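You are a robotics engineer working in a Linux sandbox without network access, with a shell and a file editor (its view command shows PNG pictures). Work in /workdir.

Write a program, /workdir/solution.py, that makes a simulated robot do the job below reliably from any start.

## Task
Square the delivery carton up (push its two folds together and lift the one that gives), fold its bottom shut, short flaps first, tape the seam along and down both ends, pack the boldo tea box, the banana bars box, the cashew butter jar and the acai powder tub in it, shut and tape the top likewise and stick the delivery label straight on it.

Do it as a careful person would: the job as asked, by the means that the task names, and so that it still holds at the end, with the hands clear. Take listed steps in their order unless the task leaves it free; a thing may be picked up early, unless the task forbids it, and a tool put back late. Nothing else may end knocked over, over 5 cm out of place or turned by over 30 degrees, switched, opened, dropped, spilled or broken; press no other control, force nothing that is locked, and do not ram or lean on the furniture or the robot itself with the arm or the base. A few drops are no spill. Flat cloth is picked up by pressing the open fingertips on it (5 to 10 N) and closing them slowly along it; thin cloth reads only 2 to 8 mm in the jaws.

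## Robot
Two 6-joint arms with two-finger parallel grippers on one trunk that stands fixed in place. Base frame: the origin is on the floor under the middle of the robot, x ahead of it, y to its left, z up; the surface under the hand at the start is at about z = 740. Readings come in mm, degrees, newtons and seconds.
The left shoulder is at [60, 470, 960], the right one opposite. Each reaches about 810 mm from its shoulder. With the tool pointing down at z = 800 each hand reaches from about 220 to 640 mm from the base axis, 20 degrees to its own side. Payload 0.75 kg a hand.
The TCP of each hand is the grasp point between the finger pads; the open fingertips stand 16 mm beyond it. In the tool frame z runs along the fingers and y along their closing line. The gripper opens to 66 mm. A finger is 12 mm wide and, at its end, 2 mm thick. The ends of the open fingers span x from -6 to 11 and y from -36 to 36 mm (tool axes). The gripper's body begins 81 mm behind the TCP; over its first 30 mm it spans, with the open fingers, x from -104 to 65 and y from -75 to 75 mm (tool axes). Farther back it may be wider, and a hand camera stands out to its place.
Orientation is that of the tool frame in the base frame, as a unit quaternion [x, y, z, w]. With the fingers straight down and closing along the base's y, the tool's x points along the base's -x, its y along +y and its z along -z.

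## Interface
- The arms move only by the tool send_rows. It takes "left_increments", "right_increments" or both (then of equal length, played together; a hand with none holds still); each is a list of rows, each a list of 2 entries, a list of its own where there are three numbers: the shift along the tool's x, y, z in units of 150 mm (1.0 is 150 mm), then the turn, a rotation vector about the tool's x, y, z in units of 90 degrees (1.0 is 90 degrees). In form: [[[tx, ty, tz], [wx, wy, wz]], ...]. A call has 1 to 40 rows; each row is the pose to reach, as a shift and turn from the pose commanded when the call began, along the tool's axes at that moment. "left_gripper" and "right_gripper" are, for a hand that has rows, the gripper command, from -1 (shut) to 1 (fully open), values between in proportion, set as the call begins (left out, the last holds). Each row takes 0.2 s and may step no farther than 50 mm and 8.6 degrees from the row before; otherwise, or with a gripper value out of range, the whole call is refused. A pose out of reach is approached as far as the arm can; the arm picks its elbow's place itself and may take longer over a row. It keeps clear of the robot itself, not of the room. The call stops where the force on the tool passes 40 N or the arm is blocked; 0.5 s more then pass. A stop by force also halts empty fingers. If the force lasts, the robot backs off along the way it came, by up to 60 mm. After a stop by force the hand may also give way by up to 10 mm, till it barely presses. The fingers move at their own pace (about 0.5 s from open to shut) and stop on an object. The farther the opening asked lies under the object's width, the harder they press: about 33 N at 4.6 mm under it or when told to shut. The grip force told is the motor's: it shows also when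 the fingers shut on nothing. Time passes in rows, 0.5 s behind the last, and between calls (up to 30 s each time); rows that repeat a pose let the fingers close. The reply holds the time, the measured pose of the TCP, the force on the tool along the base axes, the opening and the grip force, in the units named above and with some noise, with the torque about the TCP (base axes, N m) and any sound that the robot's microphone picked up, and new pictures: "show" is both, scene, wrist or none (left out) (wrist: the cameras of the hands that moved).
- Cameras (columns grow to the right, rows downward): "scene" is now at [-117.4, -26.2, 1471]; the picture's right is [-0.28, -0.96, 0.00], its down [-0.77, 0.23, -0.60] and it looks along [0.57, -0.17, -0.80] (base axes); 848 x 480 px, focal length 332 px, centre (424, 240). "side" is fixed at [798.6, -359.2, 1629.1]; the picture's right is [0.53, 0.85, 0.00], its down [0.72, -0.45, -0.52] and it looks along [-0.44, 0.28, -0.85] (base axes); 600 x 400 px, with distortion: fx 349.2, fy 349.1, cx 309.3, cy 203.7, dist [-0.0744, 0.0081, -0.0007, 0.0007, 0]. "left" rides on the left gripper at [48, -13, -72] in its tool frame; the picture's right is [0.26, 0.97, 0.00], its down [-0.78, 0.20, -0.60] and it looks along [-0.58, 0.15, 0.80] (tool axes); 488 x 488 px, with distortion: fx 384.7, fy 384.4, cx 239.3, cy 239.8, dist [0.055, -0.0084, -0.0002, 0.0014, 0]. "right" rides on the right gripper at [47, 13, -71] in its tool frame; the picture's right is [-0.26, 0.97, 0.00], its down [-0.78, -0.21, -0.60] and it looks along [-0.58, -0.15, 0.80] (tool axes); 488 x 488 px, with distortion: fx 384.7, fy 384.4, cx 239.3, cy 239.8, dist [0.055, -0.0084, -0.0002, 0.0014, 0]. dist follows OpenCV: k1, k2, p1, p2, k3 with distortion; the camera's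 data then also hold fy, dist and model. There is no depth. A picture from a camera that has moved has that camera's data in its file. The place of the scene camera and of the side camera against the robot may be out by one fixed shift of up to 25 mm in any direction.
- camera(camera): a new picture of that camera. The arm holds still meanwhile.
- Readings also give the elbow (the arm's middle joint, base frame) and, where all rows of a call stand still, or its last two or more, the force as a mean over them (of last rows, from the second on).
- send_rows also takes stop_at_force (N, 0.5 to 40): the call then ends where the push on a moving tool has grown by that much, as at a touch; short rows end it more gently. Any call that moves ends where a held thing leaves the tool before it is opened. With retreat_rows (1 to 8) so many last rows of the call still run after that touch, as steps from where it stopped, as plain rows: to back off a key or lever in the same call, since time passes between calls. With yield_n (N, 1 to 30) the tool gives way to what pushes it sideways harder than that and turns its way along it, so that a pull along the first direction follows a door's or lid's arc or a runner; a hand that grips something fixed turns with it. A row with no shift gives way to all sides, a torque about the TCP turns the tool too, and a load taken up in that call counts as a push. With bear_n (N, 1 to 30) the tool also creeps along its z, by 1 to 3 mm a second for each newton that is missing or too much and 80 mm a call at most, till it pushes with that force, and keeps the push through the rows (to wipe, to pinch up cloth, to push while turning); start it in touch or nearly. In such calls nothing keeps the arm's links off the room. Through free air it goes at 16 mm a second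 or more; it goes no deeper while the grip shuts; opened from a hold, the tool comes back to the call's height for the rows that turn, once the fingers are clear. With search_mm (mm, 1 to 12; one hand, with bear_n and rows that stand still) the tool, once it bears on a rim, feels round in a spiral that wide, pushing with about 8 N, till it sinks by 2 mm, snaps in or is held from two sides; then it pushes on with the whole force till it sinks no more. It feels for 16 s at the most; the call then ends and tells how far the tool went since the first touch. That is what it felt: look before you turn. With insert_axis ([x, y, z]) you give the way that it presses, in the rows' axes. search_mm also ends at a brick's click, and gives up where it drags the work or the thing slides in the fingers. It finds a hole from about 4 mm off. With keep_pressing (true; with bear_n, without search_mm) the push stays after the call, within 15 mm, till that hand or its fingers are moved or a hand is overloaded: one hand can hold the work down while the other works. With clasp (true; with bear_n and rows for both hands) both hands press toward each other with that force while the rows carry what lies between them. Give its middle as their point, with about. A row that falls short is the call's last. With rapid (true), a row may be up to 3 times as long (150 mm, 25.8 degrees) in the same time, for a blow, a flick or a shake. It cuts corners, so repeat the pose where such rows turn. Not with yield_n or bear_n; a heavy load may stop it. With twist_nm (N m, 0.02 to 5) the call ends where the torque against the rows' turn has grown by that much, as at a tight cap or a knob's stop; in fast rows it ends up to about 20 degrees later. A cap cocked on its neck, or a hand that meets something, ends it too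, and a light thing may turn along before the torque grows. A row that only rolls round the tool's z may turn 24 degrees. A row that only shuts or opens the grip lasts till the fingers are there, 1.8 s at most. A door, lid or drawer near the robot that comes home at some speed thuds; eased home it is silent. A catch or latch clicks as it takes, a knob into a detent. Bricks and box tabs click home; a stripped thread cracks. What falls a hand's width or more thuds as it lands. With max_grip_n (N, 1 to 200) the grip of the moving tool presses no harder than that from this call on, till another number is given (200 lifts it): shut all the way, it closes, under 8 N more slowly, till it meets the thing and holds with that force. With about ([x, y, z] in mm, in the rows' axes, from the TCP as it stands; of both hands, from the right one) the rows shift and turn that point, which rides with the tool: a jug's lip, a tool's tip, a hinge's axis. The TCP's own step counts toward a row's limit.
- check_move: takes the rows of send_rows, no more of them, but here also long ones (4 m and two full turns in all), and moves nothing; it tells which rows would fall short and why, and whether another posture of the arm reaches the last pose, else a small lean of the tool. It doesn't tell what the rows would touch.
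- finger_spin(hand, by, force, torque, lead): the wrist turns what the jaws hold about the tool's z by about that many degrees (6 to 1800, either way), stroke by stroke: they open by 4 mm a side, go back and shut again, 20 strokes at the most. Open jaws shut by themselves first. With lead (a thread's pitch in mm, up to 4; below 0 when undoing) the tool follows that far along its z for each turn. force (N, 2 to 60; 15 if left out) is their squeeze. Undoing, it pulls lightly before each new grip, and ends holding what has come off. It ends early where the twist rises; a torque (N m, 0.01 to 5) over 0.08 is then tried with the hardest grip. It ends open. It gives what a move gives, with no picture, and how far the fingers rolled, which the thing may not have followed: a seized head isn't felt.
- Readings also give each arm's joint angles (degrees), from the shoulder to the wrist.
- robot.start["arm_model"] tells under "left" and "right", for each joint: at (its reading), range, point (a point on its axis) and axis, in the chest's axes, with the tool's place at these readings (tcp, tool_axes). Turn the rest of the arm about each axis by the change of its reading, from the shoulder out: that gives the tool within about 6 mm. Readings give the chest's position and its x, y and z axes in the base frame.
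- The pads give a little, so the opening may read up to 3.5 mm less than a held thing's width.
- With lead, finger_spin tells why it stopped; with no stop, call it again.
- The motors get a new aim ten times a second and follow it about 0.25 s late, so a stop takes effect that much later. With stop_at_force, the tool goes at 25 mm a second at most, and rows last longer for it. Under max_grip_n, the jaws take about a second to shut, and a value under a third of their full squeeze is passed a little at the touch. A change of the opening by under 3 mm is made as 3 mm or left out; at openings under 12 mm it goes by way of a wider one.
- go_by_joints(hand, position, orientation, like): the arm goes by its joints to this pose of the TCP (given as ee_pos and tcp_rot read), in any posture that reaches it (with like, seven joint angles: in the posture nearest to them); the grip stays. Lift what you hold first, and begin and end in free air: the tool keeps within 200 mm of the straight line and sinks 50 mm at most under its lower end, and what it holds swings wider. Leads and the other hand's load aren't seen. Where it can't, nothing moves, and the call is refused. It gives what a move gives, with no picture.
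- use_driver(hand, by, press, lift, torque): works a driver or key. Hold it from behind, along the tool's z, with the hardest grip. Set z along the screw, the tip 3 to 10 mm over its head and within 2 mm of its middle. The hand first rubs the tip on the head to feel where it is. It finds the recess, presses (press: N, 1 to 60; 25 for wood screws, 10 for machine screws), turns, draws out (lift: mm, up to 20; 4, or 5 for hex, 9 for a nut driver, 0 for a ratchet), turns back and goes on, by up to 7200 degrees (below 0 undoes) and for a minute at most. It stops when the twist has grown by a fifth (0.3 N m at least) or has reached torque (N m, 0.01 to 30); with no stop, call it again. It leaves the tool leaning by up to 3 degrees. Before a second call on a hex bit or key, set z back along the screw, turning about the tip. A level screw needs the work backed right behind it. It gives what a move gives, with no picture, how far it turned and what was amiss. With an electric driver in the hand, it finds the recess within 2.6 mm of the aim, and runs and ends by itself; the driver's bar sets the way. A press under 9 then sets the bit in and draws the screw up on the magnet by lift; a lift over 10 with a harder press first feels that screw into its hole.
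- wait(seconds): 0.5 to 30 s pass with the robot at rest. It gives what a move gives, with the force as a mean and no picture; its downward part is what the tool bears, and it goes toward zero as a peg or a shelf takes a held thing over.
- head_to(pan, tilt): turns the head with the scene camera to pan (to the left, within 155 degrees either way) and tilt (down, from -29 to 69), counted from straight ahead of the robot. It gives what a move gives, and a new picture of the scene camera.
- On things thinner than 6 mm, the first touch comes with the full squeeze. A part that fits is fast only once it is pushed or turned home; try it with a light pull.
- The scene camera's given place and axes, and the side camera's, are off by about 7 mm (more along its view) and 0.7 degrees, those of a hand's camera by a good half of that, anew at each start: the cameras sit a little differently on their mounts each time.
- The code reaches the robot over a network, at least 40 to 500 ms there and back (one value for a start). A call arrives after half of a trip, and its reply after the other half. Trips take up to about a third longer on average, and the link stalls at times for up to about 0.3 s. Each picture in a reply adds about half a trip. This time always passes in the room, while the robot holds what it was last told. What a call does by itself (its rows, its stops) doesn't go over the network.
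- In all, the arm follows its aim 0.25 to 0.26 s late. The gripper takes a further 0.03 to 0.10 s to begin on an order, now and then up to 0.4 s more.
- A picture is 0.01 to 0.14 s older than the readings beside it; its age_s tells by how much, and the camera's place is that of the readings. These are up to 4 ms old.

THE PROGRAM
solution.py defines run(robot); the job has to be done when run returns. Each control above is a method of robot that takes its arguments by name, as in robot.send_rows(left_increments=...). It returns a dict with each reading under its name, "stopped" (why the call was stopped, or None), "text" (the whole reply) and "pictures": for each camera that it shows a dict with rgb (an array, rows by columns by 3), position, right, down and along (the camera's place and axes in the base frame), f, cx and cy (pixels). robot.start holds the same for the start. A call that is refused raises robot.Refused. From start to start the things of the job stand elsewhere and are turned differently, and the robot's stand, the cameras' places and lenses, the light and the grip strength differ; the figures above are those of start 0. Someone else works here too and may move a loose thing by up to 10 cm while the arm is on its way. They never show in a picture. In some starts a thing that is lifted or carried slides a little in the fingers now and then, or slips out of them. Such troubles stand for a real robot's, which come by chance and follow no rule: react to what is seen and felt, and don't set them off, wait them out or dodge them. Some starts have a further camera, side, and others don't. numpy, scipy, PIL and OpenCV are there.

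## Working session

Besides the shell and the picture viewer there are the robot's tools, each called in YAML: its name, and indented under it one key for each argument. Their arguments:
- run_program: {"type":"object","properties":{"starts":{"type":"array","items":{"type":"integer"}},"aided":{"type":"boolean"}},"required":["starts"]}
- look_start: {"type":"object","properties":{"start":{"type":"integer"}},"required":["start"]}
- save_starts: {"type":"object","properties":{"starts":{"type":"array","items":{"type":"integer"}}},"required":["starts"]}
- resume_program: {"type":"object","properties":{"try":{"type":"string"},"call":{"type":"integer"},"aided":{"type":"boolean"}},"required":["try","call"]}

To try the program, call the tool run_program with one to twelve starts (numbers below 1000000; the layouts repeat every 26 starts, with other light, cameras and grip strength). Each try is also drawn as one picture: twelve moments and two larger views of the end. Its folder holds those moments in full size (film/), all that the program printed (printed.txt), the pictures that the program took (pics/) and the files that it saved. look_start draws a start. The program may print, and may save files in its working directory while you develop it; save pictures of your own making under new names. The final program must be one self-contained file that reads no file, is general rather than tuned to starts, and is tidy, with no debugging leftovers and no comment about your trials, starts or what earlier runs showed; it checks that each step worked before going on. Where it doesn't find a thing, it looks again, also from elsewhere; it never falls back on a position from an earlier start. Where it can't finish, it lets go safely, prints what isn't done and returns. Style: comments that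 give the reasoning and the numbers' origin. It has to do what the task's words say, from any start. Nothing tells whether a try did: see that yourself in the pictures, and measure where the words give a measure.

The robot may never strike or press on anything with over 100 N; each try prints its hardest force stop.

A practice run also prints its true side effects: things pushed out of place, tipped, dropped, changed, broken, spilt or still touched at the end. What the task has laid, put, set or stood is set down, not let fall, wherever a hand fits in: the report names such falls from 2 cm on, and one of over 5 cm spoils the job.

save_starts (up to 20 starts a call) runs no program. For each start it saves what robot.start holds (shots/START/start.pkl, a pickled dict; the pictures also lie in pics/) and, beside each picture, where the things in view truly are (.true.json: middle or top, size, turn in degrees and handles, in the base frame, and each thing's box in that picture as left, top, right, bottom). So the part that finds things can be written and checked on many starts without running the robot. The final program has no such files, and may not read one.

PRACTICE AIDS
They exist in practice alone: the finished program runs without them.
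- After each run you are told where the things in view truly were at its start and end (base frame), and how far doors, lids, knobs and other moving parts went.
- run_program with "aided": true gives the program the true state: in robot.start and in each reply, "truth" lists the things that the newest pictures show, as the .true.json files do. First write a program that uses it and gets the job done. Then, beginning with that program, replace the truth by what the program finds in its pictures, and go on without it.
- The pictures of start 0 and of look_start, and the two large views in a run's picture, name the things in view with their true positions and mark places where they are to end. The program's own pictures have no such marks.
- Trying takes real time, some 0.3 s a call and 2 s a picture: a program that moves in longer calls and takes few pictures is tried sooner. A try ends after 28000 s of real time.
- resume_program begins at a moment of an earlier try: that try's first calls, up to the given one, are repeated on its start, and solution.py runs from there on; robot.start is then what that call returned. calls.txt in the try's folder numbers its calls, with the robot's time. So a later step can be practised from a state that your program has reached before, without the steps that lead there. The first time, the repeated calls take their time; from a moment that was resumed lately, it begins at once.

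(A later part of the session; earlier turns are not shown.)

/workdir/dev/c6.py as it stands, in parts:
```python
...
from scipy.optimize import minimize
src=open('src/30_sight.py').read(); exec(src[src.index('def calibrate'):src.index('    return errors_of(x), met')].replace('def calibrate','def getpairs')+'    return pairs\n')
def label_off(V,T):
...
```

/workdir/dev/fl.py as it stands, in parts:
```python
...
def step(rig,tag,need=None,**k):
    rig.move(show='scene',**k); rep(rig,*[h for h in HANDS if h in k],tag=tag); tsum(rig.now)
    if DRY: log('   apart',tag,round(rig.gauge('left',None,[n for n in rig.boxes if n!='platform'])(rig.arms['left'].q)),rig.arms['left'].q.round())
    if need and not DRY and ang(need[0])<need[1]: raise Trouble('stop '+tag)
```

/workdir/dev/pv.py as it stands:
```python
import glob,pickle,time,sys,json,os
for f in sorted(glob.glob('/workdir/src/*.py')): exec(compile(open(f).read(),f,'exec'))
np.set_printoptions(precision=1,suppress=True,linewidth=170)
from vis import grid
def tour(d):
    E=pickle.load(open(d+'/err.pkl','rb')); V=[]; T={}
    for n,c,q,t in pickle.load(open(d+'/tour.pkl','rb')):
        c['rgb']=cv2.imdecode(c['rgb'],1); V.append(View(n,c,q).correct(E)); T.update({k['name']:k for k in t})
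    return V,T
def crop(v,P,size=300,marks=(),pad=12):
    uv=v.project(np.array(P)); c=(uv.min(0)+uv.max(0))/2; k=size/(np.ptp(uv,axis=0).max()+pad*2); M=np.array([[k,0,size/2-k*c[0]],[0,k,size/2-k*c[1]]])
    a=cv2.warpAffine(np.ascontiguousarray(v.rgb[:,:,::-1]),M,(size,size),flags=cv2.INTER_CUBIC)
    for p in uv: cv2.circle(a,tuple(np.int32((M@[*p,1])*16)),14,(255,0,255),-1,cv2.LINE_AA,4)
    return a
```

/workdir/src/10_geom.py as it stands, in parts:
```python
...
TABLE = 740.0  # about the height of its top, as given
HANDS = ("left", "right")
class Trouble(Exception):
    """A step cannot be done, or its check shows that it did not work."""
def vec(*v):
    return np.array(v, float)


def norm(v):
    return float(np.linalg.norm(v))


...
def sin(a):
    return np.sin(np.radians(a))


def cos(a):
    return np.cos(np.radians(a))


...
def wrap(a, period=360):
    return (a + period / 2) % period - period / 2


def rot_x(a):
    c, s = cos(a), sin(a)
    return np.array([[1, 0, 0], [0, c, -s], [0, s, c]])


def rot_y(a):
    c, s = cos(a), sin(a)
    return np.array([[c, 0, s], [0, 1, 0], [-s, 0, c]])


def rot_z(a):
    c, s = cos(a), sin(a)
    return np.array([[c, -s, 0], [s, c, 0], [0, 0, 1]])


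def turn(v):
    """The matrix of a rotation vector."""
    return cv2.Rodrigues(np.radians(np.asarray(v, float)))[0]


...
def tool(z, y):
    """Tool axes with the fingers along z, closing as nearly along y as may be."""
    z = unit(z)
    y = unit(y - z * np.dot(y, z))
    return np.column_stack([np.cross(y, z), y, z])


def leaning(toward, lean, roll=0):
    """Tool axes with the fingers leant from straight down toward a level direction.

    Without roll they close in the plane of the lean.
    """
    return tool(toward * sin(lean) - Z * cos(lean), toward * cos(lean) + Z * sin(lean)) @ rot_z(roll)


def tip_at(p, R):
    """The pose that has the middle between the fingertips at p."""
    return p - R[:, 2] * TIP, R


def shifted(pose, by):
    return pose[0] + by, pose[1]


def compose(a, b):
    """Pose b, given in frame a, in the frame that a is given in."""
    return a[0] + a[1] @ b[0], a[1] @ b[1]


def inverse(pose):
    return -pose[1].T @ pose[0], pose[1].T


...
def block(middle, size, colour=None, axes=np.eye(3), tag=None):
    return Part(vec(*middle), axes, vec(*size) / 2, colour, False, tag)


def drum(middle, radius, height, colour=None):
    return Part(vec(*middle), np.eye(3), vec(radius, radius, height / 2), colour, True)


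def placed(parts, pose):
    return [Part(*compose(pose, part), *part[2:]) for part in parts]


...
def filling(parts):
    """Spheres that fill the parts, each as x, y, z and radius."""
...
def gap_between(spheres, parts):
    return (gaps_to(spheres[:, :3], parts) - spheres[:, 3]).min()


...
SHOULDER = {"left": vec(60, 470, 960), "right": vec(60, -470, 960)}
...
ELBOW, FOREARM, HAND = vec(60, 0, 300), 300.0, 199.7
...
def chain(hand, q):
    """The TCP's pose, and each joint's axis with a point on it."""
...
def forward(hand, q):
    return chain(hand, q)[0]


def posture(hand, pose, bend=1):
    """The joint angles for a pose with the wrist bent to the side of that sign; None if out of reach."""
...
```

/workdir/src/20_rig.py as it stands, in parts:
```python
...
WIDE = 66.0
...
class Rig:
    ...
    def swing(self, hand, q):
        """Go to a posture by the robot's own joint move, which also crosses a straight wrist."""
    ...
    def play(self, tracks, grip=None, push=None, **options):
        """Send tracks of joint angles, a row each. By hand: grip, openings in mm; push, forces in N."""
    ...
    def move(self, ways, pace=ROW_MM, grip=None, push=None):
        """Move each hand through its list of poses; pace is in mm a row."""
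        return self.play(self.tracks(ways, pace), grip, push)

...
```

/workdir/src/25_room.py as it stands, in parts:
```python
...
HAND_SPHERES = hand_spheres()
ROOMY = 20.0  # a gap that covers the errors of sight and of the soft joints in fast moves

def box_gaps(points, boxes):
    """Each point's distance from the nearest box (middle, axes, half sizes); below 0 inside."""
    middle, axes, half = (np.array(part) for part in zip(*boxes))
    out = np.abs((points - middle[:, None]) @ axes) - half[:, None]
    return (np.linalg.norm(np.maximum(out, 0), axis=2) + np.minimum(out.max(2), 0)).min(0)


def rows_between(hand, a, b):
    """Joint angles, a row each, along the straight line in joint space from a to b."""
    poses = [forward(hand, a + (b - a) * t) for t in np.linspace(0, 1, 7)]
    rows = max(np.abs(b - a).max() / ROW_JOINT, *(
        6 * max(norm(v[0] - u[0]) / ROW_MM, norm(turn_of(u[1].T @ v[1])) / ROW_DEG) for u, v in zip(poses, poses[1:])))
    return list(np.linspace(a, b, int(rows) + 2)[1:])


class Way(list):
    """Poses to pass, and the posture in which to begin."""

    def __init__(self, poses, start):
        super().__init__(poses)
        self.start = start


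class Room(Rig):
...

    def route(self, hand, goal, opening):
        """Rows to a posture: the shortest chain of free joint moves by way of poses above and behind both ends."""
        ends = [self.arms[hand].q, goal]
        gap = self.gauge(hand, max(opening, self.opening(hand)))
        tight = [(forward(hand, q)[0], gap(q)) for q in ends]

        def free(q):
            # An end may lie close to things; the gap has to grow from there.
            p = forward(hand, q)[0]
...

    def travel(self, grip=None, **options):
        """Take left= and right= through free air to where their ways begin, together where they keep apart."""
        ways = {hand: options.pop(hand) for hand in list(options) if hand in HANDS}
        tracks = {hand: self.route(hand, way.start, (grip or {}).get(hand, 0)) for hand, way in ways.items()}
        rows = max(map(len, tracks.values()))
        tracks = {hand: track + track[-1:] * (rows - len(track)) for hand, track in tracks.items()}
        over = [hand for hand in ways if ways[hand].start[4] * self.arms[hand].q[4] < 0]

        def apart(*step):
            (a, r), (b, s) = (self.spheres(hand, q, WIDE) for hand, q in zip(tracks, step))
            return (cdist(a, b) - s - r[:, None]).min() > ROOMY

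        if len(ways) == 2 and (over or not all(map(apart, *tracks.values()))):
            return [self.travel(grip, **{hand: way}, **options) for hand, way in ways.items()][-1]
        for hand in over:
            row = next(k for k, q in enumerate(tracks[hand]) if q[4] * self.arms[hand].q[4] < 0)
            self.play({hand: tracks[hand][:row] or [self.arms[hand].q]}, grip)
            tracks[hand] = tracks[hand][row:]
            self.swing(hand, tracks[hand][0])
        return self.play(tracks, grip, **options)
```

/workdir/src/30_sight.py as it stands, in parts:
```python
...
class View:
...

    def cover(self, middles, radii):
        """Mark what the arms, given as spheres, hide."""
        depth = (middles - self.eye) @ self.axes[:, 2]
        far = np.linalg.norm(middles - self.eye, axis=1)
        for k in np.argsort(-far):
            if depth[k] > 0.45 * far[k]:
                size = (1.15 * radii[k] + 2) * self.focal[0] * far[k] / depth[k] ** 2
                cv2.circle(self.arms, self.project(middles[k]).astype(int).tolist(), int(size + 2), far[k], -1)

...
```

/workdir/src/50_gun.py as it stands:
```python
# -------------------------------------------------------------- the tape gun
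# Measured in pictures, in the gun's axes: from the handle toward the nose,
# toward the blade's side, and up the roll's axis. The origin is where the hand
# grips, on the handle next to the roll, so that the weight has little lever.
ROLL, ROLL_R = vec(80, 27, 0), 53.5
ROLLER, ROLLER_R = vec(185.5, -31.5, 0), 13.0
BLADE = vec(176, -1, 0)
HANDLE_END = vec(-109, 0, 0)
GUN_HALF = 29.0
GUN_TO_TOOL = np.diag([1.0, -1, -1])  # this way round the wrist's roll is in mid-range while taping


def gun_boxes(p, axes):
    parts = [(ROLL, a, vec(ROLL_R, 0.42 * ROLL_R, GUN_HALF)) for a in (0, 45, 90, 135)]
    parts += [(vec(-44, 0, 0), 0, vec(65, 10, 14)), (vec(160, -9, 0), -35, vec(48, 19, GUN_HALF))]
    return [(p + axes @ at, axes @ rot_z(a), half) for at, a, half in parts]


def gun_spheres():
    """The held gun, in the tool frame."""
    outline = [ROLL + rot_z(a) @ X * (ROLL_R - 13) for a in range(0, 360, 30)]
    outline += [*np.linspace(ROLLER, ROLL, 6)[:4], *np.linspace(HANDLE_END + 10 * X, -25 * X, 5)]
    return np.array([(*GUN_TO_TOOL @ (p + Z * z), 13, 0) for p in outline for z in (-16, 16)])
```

```bash
cd /workdir && python3 - <<'E'
s=open('src/25_room.py').read()
a=s.index("def box_gaps"); b=s.index("def rows_between")
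s=s[:a]+'''def arm_spheres(hand, q, opening):
    (p, R), _, points = chain(hand, q)
    links = np.vstack([np.linspace(points[3], points[2], 9), np.linspace(points[2], points[1], 6)[1:-1]])
    return np.vstack([np.c_[p + (HAND_SPHERES[:, :3] + HAND_SPHERES[:, 4:] * Y * opening / 2) @ R.T, HAND_SPHERES[:, 3]],
                      np.c_[links, np.full(len(links), 38.0)]])


def gap_of_spheres(a, b):
    return (cdist(a[:, :3], b[:, :3]) - a[:, 3:] - b[:, 3]).min()


'''+s[b:]
a=s.index("class Way(list)"); b=s.index("    def route(")
s=s[:a]+'''def options(*lists):
    """Every choice of one from each list, those from the lists' heads first."""
    picks = sorted(itertools.product(*(range(len(one)) for one in lists)), key=sum)
    return [[one[k] for one, k in zip(lists, pick)] for pick in picks]


Leg = namedtuple("Leg", "poses pace push")
Stand = namedtuple("Stand", "hand start opening", defaults=(None,))  # a posture to travel to


def leg(*poses, pace=10, push=(0, 0, 0)):
    """Poses to pass at so many mm a row, with a push of so many N; friction takes 4 tenths of that."""
    return Leg(poses, pace, vec(*push))


class Way:
    """A hand's legs by name. Given in a thing's frame, they follow it when it is seen elsewhere."""

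    def __init__(self, hand, legs, thing=None, opening=None, bend=1):
        self.hand, self.legs, self.thing, self.opening, self.bend = hand, legs, thing, opening, bend

    @property
    def frame(self):
        return self.thing.pose if self.thing else (np.zeros(3), np.eye(3))

    def poses(self, *names):
        frame = self.frame
        return [compose(frame, pose) for name in names or self.legs for pose in self.legs[name].poses]

    @property
    def start(self):
        q = posture(self.hand, self.poses()[0], self.bend)
        if q is None:
            raise Trouble(f"the work has moved out of the {self.hand} hand's reach")
        return q


class Thing:
    """Something on the table. Its state: its place, its yaw, and the angles that its shape takes."""

    def __init__(self, name, shape, yaws=(-180, 180)):
        self.name, self.shape, self.yaws, self.state = name, shape, yaws, None

    def at(self, state):
        return placed(self.shape(*state[4:]), (state[:3], rot_z(state[3])))

    @property
    def parts(self):
        return self.at(self.state)

    @property
    def pose(self):
        return self.state[:3].copy(), rot_z(self.state[3])


class Room(Rig):
    """The robot among the things that it knows of."""

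    def __init__(self, robot):
        super().__init__(robot)
        self.top = TABLE  # the table's height as the calibrated cameras and arms have it
        self.things = []
        self.held = {hand: [] for hand in HANDS}  # the parts that a hand carries, in its tool frame
        self.dice = np.random.default_rng(0)

    def obstacles(self, skip=()):
        """All parts round the arms but the things, and the parts with the tags, that are to be skipped."""
        parts = [block((700, 0, self.top - 50), (1800, 3000, 100), tag="table"),
                 block((-112, 0, 742), (600, 1400, 200), tag="stand")]  # the robot's own, as check_move bounds it
        parts += [part for thing in self.things if thing not in skip for part in thing.parts]
        return [part for part in parts if part.tag not in skip]

    def body(self, hand, opening=None):
        """A function that gives the spheres of an arm and its load in a posture."""
        opening = self.opening(hand) if opening is None else opening
        load = filling(self.held[hand]) if self.held[hand] else np.zeros((0, 4))

        def spheres(q):
            p, R = forward(hand, q)
            return np.vstack([arm_spheres(hand, q, opening), np.c_[p + load[:, :3] @ R.T, load[:, 3]]])
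        return spheres

    def gauge(self, hand, opening=None, skip=()):
        """A function that tells a posture's gap to the things and the other arm."""
        parts, body = self.obstacles(skip), self.body(hand, opening)
        others = [self.body(other)(self.arms[other].q) for other in HANDS if other not in (hand, *skip)]

        def gap(q):
            spheres = body(q)
            return min([gap_between(spheres, parts)] + [gap_of_spheres(spheres, other) for other in others])
        return gap

    def track(self, way):
        return np.array(self.tracks({way.hand: way.poses()}, 25, {way.hand: way.start})[way.hand])

    def swept(self, way):
        return np.vstack(list(map(self.body(way.hand, way.opening), self.track(way))))

    def judge(self, way, gap):
        """The least gap along a way, and how awkward its postures are."""
        try:
            track = self.track(way)
        except Trouble:
            return -np.inf, 0
        straight = max(0, 30 - np.abs(track[:, 4]).min()) + max(0, 55 - track[:, 2].min())
        twisted = max(0, np.abs(track[:, [3, 5]]).max() - 155)
        far = np.abs(track[0] - self.arms[way.hand].q).max()
        return min(map(gap, track)), 0.3 * (straight + twisted) + 0.02 * far

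    def choose(self, hand, ways, thing=None, opening=None, skip=(), least=3.0, enough=12.0):
        """Of several sets of legs that would do, the Way with most room; the earlier, the better liked."""
        best, best_score, gauge, good = None, -np.inf, self.gauge(hand, opening, skip), 0
        for rank, legs in enumerate(ways):
            if best_score > enough - 0.3 * rank or good >= 8:
                break
            for bend in (1, -1):
                way = Way(hand, legs, thing, opening, bend)
                if all(posture(hand, pose, bend) is not None for pose in way.poses()):
                    gap, awkward = self.judge(way, gauge)
                    score = min(gap, enough) - awkward - 0.3 * rank
                    good += gap >= least
                    if gap >= least and score > best_score:
                        best, best_score = way, score
        if best is None:
            raise Trouble(f"the {hand} hand has no room or reach for its next move")
        return best

'''+s[b:]
a=s.index("    def travel(")
s=s[:a]+'''    def travel(self, *ways):
        """Take the hands through free air to where their ways begin, together where they keep apart."""
        tracks = {way.hand: self.route(way.hand, way.start, way.opening or 0) for way in ways}
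        grip = {way.hand: way.opening for way in ways if way.opening is not None}
        rows = max(3, *map(len, tracks.values()))
        tracks = {hand: track + track[-1:] * (rows - len(track)) for hand, track in tracks.items()}
        over = [hand for hand, track in tracks.items() if track[-1][4] * self.arms[hand].q[4] < 0]
        if len(ways) == 2:
            bodies = [map(self.body(hand, WIDE), track) for hand, track in tracks.items()]
            if over or min(map(gap_of_spheres, *bodies)) < ROOMY:
                for way in ways:
                    self.travel(way)
                return
        for hand in over:
            row = next(k for k, q in enumerate(tracks[hand]) if q[4] * self.arms[hand].q[4] < 0)
            self.play({hand: tracks[hand][:row] or [self.arms[hand].q]}, grip)
            tracks[hand] = tracks[hand][row:]
            self.swing(hand, tracks[hand][0])
        self.play(tracks, grip)

    def do(self, names, *ways):
        """Go along the named legs, one after the other, the hands in step."""
        for name in names.split():
            poses = {way.hand: way.poses(name) or [self.arms[way.hand].aim] for way in ways}
            count = max(map(len, poses.values()))
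            self.move({hand: some + some[-1:] * (count - len(some)) for hand, some in poses.items()},
                      min(way.legs[name].pace for way in ways),
                      push={way.hand: way.frame[1] @ way.legs[name].push for way in ways})

    def park(self, *hands):
        """Raise arms over their own shoulders' line, where they hide nothing and are in no one's way."""
        stands = [Stand(hand, np.r_[0, -25, 95, self.arms[hand].q[3:]]) for hand in hands]
        stands = [stand for stand in stands if np.abs(stand.start - self.arms[stand.hand].q).max() > 5]
        if stands:
            self.travel(*stands)


'''
open('src/25_room.py','w').write(s)
s=open('src/30_sight.py').read()
s=s.replace('''    def cover(self, middles, radii):
        """Mark what the arms, given as spheres, hide."""
''','''    def cover(self, spheres):
        """Mark what an arm hides."""
        middles, radii = spheres[:, :3], spheres[:, 3]
''')
open('src/30_sight.py','w').write(s)
E
rm src/40_carton.py src/50_gun.py
cat > src/40_things.py <<'E'
# ---------------------------------------------------------------- the things
# All measures are taken from pictures. The carton's creases lie on the inner
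# faces, and the short flaps hinge one board lower so that the long ones close over them.
LONG, SHORT, HIGH, BOARD, FLAP, SLOT = 220.0, 150.0, 101.0, 3.5, 76.0, 3.0
END, SIDE = LONG / 2 + BOARD, SHORT / 2 + BOARD  # from the middle to the walls' outer faces
FAR, LEFT, NEAR, RIGHT = SIDES = range(4)        # with the seam leading away from the robot
FLAT = 2.0                                       # the walls' angle as it is delivered


def carton_parts(flaps, other, corner):
    """Four walls, one end's four flaps (tagged by side) and the other end's, each folded in by its angle.

    Axes: along the seam, across it, and out of the first end, from the carton's middle.
    """
    walls, ends = [], ([], [])
    slant = rot_z(corner) @ X * SHORT / 2
    for side, at, yaw in zip(SIDES, (X * LONG / 2, slant, -X * LONG / 2, -slant), (corner - 90, 90, corner + 90, -90)):
        wide, high = (LONG, HIGH) if side in (LEFT, RIGHT) else (SHORT, HIGH - 2 * BOARD)
        wall = rot_z(yaw)
        walls.append(block(at + wall @ X * BOARD / 2, (high, wide, BOARD), "card", wall @ rot_y(90)))
        for parts, end, angle, tag in zip(ends, (wall, wall @ rot_x(180)), (flaps[side], other), (side, None)):
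            flap = end @ rot_y(-angle)
            parts.append(block(at + end @ Z * high / 2 + flap @ vec(BOARD, 0, FLAP) / 2,
                               (FLAP, wide - 2 * SLOT, BOARD), "card", flap @ rot_y(90), tag))
    return walls + ends[0] + ends[1]


def lying_middle(corner):
    return Z * BOARD + vec(cos(corner), 0, sin(corner)) * SHORT / 2, rot_x(90)


def lying_carton(corner):
    """From the middle of the wall that it lies on; x to that wall's right end, y away from the bottom flaps."""
    return placed(carton_parts((0, 0, 0, 0), 0, corner), lying_middle(corner))


def standing_carton(far, left, near, right, below):
    """From the middle between the upper long flaps' creases; x along the seam."""
    return placed(carton_parts((far, left, near, right), below, 90), (-Z * HIGH / 2, np.eye(3)))


# The tape gun's axes: from the handle toward the nose, toward the blade's side,
# and up the roll's axis. The origin is where the hand grips, on the handle next
# to the roll, so that the weight has little lever.
ROLL, ROLLER, BLADE, GUN_MIDDLE = vec(80.5, 27, 1), vec(185.5, -31.5, 1), vec(176, -1, 1), vec(65, 18, 0)
ROLLER_R, GUN_HALF, GUN_KG, TAPE_WIDTH = 13.0, 29.0, 0.35, 48.0


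def gun_shape():
    return [drum(ROLL, 53.5, TAPE_WIDTH, "orange"), drum(ROLL + Z * TAPE_WIDTH / 2, 37.5, 1, "green"),
            block((-44, 0, 0), (130, 19, 28), "green"), drum(ROLLER, 12, 52)]


LABEL = vec(114, 76, 0.2)
LABEL_AT = vec(-25, 0, 75)  # its near end overhangs the feeder


def feeder_shape():
    return [block((0, 0, 37), (116, 120, 74), "black"), block(LABEL_AT, LABEL, "white", tag="label")]


def leaflet_shape():
    return [block(rot_y(30) @ vec(2, 0, 152) + 5 * Z, (303, 420, 4), "white", rot_y(-60))]


def table_shape():
    return [block((0, 0, -14), (700, 1300, 28), "white")]


class Good(Thing):
    """A box, or a pot with a lid of that radius, from the middle of its foot."""

    def __init__(self, name, size, colour, lid=None):
        self.size, self.round = vec(*size), lid is not None
        _, wide, high = size
        parts = [block((0, 0, high / 2), size, colour)]
        if lid:
            parts = [drum((0, 0, high - 6.5), lid, 13, colour), drum((0, 0, high / 2 - 9), wide / 2 - 1, high - 18)]
        super().__init__(name, lambda: parts, (0, 1) if lid else (-90, 90))


E
cat > src/45_ways.py <<'E'
# ---------------------------------------------------------- the hands' ways
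# Each function gives the ways in which a hand might do one piece of work, the
# best liked first. The fingers grip only with their pads and their very ends;
# their backs slide. So whatever is pushed is pushed against the other hand or
# down on the table.
def flat_left_ways():
    """Shut fingertips on the table, against the end of the flat carton's lower layer."""
    for yaw, flip in options((0, 10, -10, 20, 30), (0, 180)):
        def at(x, z):
            return tip_at(vec(x, 0, z), leaning(rot_z(yaw) @ X, 44, flip))
        yield dict(over=leg(at(-125, 40)), touch=leg(at(-125, 12), at(-125, -1), push=-6 * Z),
                   meet=leg(at(-112, 1), pace=4), squeeze=leg(push=28 * X), start=leg(push=28 * X),
                   rise=leg(push=14 * X, pace=18), stand=leg(push=6 * X, pace=18),
                   away=leg(at(-140, 40), at(-200, 130), pace=35))


def flat_right_ways(high=0.0):
    """The lower of the fingertips, open by 50, against the far fold at the height of its crease.

    Pushed on that line the carton's middle bulges, and the tip lifts the fold along its arc.
    """
    for lean, flip in options((42, 38, 48), (0, 180)):
        def at(corner, lean, out=0, up=0):
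            R = leaning(-X, lean)
            fold = vec(LONG / 2 + 1 + SHORT * cos(corner) + out, 0, 2.3 + SHORT * sin(corner) + up + high)
            return tip_at(fold + 26 * R[:, 1], R @ rot_z(flip))
        yield dict(over=leg(at(FLAT, lean, 15, 35)),
                   touch=leg(at(FLAT, lean, 15, 5), at(FLAT, lean, 15, -9), push=-6 * Z),
                   level=leg(at(FLAT, lean, 12), at(FLAT, lean, 5), pace=5), meet=leg(at(FLAT, lean), pace=4),
                   squeeze=leg(at(FLAT, lean), at(FLAT, lean), push=-28 * X),
                   start=leg(at(6, lean), at(16, lean), at(24, lean), pace=6, push=-28 * X),
                   rise=leg(at(34, lean - 2), at(45, 36), pace=18, push=(-13, 0, -4)),
                   stand=leg(at(60, 30), at(80, 20), pace=18, push=(-5, 0, -3)),
                   hold=leg(at(85, 0, 0, 2), pace=8, push=-8 * Z))


def overfold_ways():
    """Both fingertips on the upper wall take it past square, to 134 degrees; it then springs back to about 90."""
    for tilt, flip in options((0, 6, 10), (0, 180)):
        def at(corner, up=0):
            R = leaning(-X, tilt * (corner - 90) / 44, flip)
            return tip_at(vec(LONG / 2 - 29 + SHORT * cos(corner), 0, 5 + SHORT * sin(corner) + up + 26 * abs(R[2, 1])), R)
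        yield dict(past=leg(*map(at, (90, 100, 115, 128, 134)), pace=15, push=-6 * Z),
                   back=leg(*map(at, (120, 105, 90)), pace=12, push=-4 * Z),
                   ease=leg(at(90, 10), pace=2), away=leg(at(90, 35), pace=20))


def tip_up_path(carton, goal):
    """Poses of the lying carton's middle on the way to standing bottom up at a goal (place, yaw)."""
    p, R = compose(carton.pose, lying_middle(carton.state[4]))
    end, yaw = goal[:3] - Z * HIGH / 2, wrap(goal[3] - carton.state[3] + 90, 180) - 90
    # The lift lets the flaps' corners, 150 mm from the middle, swing past the table.
    steps = ((0, 0, p[2] - end[2]), (0, 0, -16), (30, 0, 39), (60, 0.2, 49), (90, 0.5, 39), (90, 1, 29), (89, 1, 0))
    return [(np.r_[(p + (end - p) * tip / 90)[:2], end[2] + up], rot_z(yaw * share) @ R @ rot_x(-tip))
            for tip, share, up in steps]


def tip_up_ways(path, corner):
    """A pinch on the upper bottom flap, 42 mm deep, carries the empty carton."""
    pinch = rot_z(corner) @ X * SHORT / 2 + vec(0, BOARD / 2, HIGH / 2 + 34)
    for yaw, flip in options((20, 10, 30, 0, 40, -10), (0, 180)):
        def at(out=0, dip=6):
            return tip_at(pinch + out * Z, tool(rot_y(yaw) @ rot_x(-dip) @ -Z, Y) @ rot_z(flip))
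        carried = [compose(pose, at()) for pose in path]
        yield dict(over=leg(compose(path[0], at(60, 20))), pinch=leg(carried[0], pace=20),
                   carry=leg(*carried[1:-1], pace=25), down=leg(carried[-1], pace=8),
                   away=leg(shifted(carried[-1], 60 * Z), pace=30))


def steer_ways(path, depth):
    """A pinch on an upright long flap, so deep, slides the standing carton along a path of poses."""
    for side, lean, along, roll in options((-1,), (0, 15, 28, -15), (0, -25), (90, -90)):
        def at(pose, up):
            return compose(pose, tip_at(vec(along, side * (SHORT + BOARD) / 2, FLAP - depth + up), leaning(X, lean, roll)))
        yield dict(over=leg(at(path[0], depth + 20)), pinch=leg(at(path[0], 0), pace=20),
                   slide=leg(*(at(pose, 3) for pose in path[1:]), pace=12), away=leg(at(path[-1], depth + 20), pace=30))


def short_flap_legs(at, inward):
    """From outside a short flap to lying on it; at(angle, radius, off) gives the poses."""
    return dict(over=leg(at(0, 56, 25)), near=leg(at(0, 56, 10), pace=20),
                tip=leg(at(0, 56), at(15, 56), at(30, 56), push=3 * inward),
                lean=leg(at(48, 54), at(65, 52), push=3 * inward - 5 * Z),
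                flat=leg(at(80, 50), at(92, 48), push=-7.5 * Z))


def fold_left_ways():
    """Wide open, astride the left flap: the inner finger folds the near flap and keeps it down.

    Rolling about that fingertip, the outer finger then creases the left flap over both short ones.
    """
    for lean, yaw, flip in options((55, 48, 62), (15, 25, 5, 33), (0, 180)):
        def at(p, finger, roll=0, tilt=0):
            R = rot_x(-tilt) @ leaning(rot_z(-yaw) @ X, lean, 90)
            across = np.sign(R[1, 1]) * (R @ rot_z(roll))[:, 1]
            return tip_at(p - finger * across * WIDE / 2, R @ rot_z(roll + flip))

        def short(angle, radius, off=0, roll=0, tilt=0, aside=0):
            crease = vec(-LONG / 2, SIDE + 7 - WIDE * cos(yaw) + aside, -BOARD)
            return at(crease + rot_y(angle) @ vec(-BOARD - 4 - off, 0, radius), -1, roll, tilt)

        def long(angle, radius, along, roll, off=3):
            return at(vec(along, SHORT / 2, 0) + rot_x(angle) @ vec(0, BOARD + off, radius), 1, roll)
        yield dict(short_flap_legs(short, X),
                   roll=leg(*(short(92, 46, 0, roll) for roll in (30, 45)), push=(0, -3, -7)),
                   roll_on=leg(*(short(92, 46, 0, roll) for roll in (60, 72, 84)), push=(0, -5, -9)),
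                   cross=leg(long(45, 62, -20, 55), long(55, 60, -30, 25), push=(0, -5, -7)),
                   crease=leg(long(72, 58, -38, 10), long(90, 56, -40, 0, 4), push=(0, -1, -18)),
                   brace=leg(long(65, 58, -45, 0), long(35, 60, -50, 0, 8), short(88, 40, aside=3),
                             short(100, 38, tilt=9, aside=-4), pace=15),
                   tip_right=leg(push=(0, -4, -10)), lean_right=leg(push=(0, -3, -10)), flat_right=leg(),
                   away=leg(*(shifted(short(100, 38, tilt=9), by) for by in ((-10, 6, 20), (-70, 6, 70))), pace=20))


def fold_far_ways():
    """Shut fingertips fold the far flap, in line with the left hand's push so that the carton does not turn."""
    for tilt, lean in options((20, 12, 26), (8, 0, 15)):
        def at(angle, radius, off=0):
            return tip_at(vec(LONG / 2, 14, -BOARD) + rot_y(-angle) @ vec(BOARD + 2 + off, 0, radius),
                          rot_x(tilt + 10 * cos(angle)) @ leaning(X, lean * cos(angle)))
        R = rot_x(20) @ leaning(X, 0)
        yield dict(short_flap_legs(at, -X),
                   away=leg(tip_at(vec(62, 14, 50), R), tip_at(vec(55, 0, 85), rot_x(8) @ R), pace=20))


def brace_ways():
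    """Wide open, astride the right flap: the inner finger holds the far flap down, the outer one backs the wall."""
    for lean, tilt, flip in options((0, 12, 22, 32), (3, 8), (0, 180)):
        def at(angle, radius, up=0, out=6):
            crease = vec(LONG / 2, WIDE / 2 - SIDE - out, up - BOARD - WIDE / 2 * sin(tilt) + 5 * sin(lean))
            return tip_at(crease + rot_y(-angle) @ vec(BOARD + 3 * cos(angle), 0, radius),
                          rot_x(tilt) @ leaning(X, lean, 90 + flip))
        poses = [at(50, 52, 60), at(50, 52, 10), at(70, 50), at(90, 48), at(93, 48, 0, 1)]
        yield dict(over=leg(poses[0]), hold=leg(*poses[1:], pace=13, push=-8 * Z), away=leg(*poses[::-1], pace=25))


def fold_right_ways():
    """Open by 52, the lower finger folds the right flap; the upper one ends just over its free edge."""
    for lean, yaw, flip in options((45, 52, 38), (0, -12, 12), (0, 180)):
        R, end = leaning(rot_z(yaw) @ Y, lean), 54 * cos(lean) * cos(yaw) - BOARD - 1

        def at(angle, off=0):
            radius = min(62, (end + 4.5 * cos(angle)) / max(sin(angle), 0.1))
            on = vec(-60, -SHORT / 2, 0) + rot_x(-angle) @ vec(0, -BOARD - 1 - off, radius)
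            return tip_at(on - 27 * R[:, 1], R @ rot_z(flip))
        yield dict(over=leg(at(0, 25)), tip_right=leg(at(0), at(15), at(30), push=5 * Y),
                   lean_right=leg(at(45), at(60), push=(0, 5, -8)), flat_right=leg(at(75), at(90), push=-18 * Z),
                   away=leg(shifted(at(90), -90 * R[:, 2]), pace=20))


def on_top(along, across, up, yaw, lean):
    return tip_at(vec(along, across, BOARD / 2 + 4 + up), leaning(rot_z(-yaw) @ X, lean, 90))


def hold_shut_ways():
    """Wide open, a fingertip on each long flap: pressed so hard, the table's friction bears the gun's push too."""
    for yaw, lean, along in options((15, 25, 5, 33), (52, 58, 45), (-25, -40)):
        yield dict(over=leg(on_top(along, 0, 75, yaw, lean)), near=leg(on_top(along, 0, 58, yaw, lean)),
                   press=leg(on_top(along, 0, 0, yaw, lean), push=-32 * Z),
                   away=leg(on_top(along, 0, 45, yaw, lean), on_top(-50, 130, 60, 60, 45), pace=25))


def hold_down_ways():
    """Wide open, near the top's middle and out of the gun's way; an edge would buckle."""
    for across, along, yaw, lean in options((15, 28), (-25, -10, 0), (50, 60, 70, 40), (45, 52, 58)):
        yield dict(over=leg(on_top(along, across, 30, yaw, lean)),
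                   press=leg(on_top(along, across, 0, yaw, lean), push=-24 * Z),
                   away=leg(on_top(along, across, 30, yaw, lean), pace=20))


def tape_legs(grip):
    """Up the far wall, along the seam toward the robot and down the near wall; grip is the gun's pose in the hand.

    The tape sticks from about 5 N on. The blade meets a wall once the handle stands 34 degrees off it.
    """
    def at(along, up, handle, push_along=0.0, push_up=0.0):
        axes = np.column_stack([rot_y(handle) @ X, rot_y(handle) @ Z, -Y])
        push = vec(push_along, 0, push_up)
        # The arm gives 1.3 mm a newton along the seam and 0.8 upward, its wrist 9 degrees a N m.
        twist = (np.cross(axes @ ROLLER, push) + np.cross(axes @ GUN_MIDDLE, 9.81 * GUN_KG * Z))[1] / 1000
        place = vec(along, 0, BOARD / 2 + up) - axes @ ROLLER + push * (1.3, 0, 0.8)
        return compose((place, rot_y(9 * twist) @ axes), inverse(grip))

    def cut(handle, down):
        blade = (rot_y(handle) @ rot_x(90) @ (BLADE - ROLLER))[0]
        return leg(at(-END - max(ROLLER_R, blade), -52 - down, handle, 4), pace=6)
    r, wall = ROLLER_R, END + ROLLER_R
    return dict(
        over=leg(at(wall + 15, 30, 93)), behind=leg(at(wall + 15, -55, 93), pace=25),
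        stick=leg(at(wall, -58, 93), at(wall, -58, 91, -7), pace=8),
        climb=leg(at(wall, -8, 91, -7), pace=6),
        mount=leg(at(END + 10, 5, 91, -5.6), at(END + 2, 12, 92, -3), at(98, 14, 93, -2, -1), pace=5),
        begin=leg(at(85, r, 95, -1, -8), at(50, r, 97, 0, -14)), run=leg(at(-70, r, 99, 0, -14), pace=12),
        dip=leg(*(at(-70 - 30 * t, r, 95 - 66 * t, -1, -7) for t in np.linspace(0, 1, 7)), pace=25),
        dismount=leg(at(-END, r, 28, -1, -4), at(-END - 12, 11, 27, -1), at(-END - 18, 0, 25),
                     at(-END - 16, -8, 25, 0, -1), pace=6),
        lean=leg(at(-wall, -9, 25, 7, -1), pace=6),
        descend=leg(at(-wall, -25, 25, 7, -1), at(-wall, -42, 29, 7, -1), pace=6),
        cut0=cut(36, -4), cut1=cut(46, 0), cut2=cut(58, 0), cut3=cut(66, 0), cut4=cut(66, 12),
        away=leg(at(-END - 50, -55, 62), at(-END - 50, 60, 62), pace=20))


def turn_over_path(carton, goal, sense):
    """Poses of the middle while the carton turns half round the base's y, to end at a goal (place, yaw)."""
    start, end = carton.state[:3] - Z * HIGH / 2, goal[:3] - Z * HIGH / 2
    top = end[2] + 160  # the flaps' corners lie 190 mm from the middle
    steps = [(0, start[2]), (0, start[2] + 25), *((t, top) for t in np.linspace(0.1, 1, 7)), (1, end[2] + 25), (1, end[2])]
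    return [(t, (np.r_[(start + (end - start) * t)[:2], z],
                 rot_y(180 * t * sense) @ rot_z(carton.state[3] * (1 - t) - goal[3] * t))) for t, z in steps]


def clasp_ways(path, hand):
    """Each hand, wide open, takes an upright edge between its fingertips; the two edges lie diagonally opposite."""
    for first, last, flip in options((0, -12, 12, -24, 24), (0, -12, 12, -24, 24), (0, 180)):
        def at(t, pose, off=0):
            line = rot_z(45 + first + (last - first) * t) @ X
            R = turn(line * (15 - 35 * t)) @ tool(np.cross(line, Z), line) @ rot_z(flip)
            notch = tip_at(vec(-END, SIDE, -12) + line * (1, -1, 0) * WIDE / 2 - off * R[:, 2], R)
            return compose((pose[0], pose[1] @ rot_z(0 if hand == "left" else 180)), notch)
        yield dict(over=leg(at(*path[0], 45)), meet=leg(at(*path[0])), turn=leg(*(at(*step) for step in path)),
                   away=leg(at(*path[-1]), at(*path[-1], 45)))


E
cat > dev/feas.py <<'E'
"""feasibility map of the fold station: least possible worst stretch for each piece of work"""
from pv import *
import pv
pv.STRETCH=604
GR=(np.zeros(3),np.diag([1.,-1,-1]))
W={'Lfold':('left',list(fold_left_ways())),'Rfar':('right',list(fold_far_ways())),'Rbrace':('right',list(brace_ways())),'Rright':('right',list(fold_right_ways())),'Lshut':('left',list(hold_shut_ways())),'Ldown':('left',list(hold_down_ways())),'gun':('right',[tape_legs(GR)])}
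W={k:(h,np.array([[p-R[:,2]*HAND for l in w.values() for p,R in l.poses] for w in ws])) for k,(h,ws) in W.items()}
def st(x,y,az,first=False):
    o={}
    for k,(h,P) in W.items():
        d=np.linalg.norm(P@rot_z(az).T+vec(x,y,917)-SHOULDER[h],axis=2).max(1); o[k]=int(d[0] if first else d.min())+(25 if k=='gun' else 0)
    return o
print(st(442,-152,-29),st(442,-152,-29,True))
for x in range(420,511,15):
    r=sorted((max(st(x,y,az).values()),y,az) for y in range(-220,-40,10) for az in range(-45,-9,5))
    print(x,r[:3],[min(t for t in r if t[2]==a) for a in(-20,-30,-40)]); t=min(t for t in r if t[2]==-30); print('    ',st(x,*t[1:]))
E
cd dev && python3 feas.py
```

```text
{'Lfold': 498, 'Rfar': 515, 'Rbrace': 470, 'Rright': 276, 'Lshut': 547, 'Ldown': 527, 'gun': 505} {'Lfold': 536, 'Rfar': 515, 'Rbrace': 542, 'Rright': 308, 'Lshut': 572, 'Ldown': 579, 'gun': 505}
420 [(514, -130, -25), (516, -140, -25), (516, -120, -30)] [(526, -140, -20), (516, -120, -30), (532, -70, -40)]
     {'Lfold': 460, 'Rfar': 512, 'Rbrace': 476, 'Rright': 284, 'Lshut': 516, 'Ldown': 490, 'gun': 486}
435 [(522, -140, -25), (525, -130, -25), (527, -120, -30)] [(538, -150, -20), (527, -120, -30), (544, -70, -40)]
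     {'Lfold': 468, 'Rfar': 523, 'Rbrace': 485, 'Rright': 292, 'Lshut': 527, 'Ldown': 499, 'gun': 499}
450 [(532, -140, -25), (537, -130, -25), (538, -150, -25)] [(551, -160, -20), (538, -120, -30), (555, -60, -40)]
     {'Lfold': 477, 'Rfar': 535, 'Rbrace': 495, 'Rright': 302, 'Lshut': 538, 'Ldown': 509, 'gun': 513}
465 [(546, -140, -25), (547, -150, -25), (549, -130, -25)] [(565, -170, -20), (550, -120, -30), (566, -60, -40)]
     {'Lfold': 486, 'Rfar': 547, 'Rbrace': 504, 'Rright': 311, 'Lshut': 550, 'Ldown': 518, 'gun': 527}
480 [(559, -150, -25), (560, -140, -25), (561, -130, -25)] [(578, -170, -20), (561, -120, -30), (577, -60, -40)]
     {'Lfold': 495, 'Rfar': 558, 'Rbrace': 514, 'Rright': 321, 'Lshut': 561, 'Ldown': 528, 'gun': 541}
495 [(573, -150, -25), (573, -120, -30), (574, -140, -25)] [(592, -180, -20), (573, -120, -30), (590, -60, -40)]
     {'Lfold': 503, 'Rfar': 570, 'Rbrace': 525, 'Rright': 332, 'Lshut': 573, 'Ldown': 538, 'gun': 555}
510 [(585, -120, -30), (587, -160, -25), (587, -150, -25)] [(605, -190, -20), (585, -120, -30), (603, -60, -40)]
     {'Lfold': 512, 'Rfar': 582, 'Rbrace': 535, 'Rright': 342, 'Lshut': 585, 'Ldown': 548, 'gun': 569}
```

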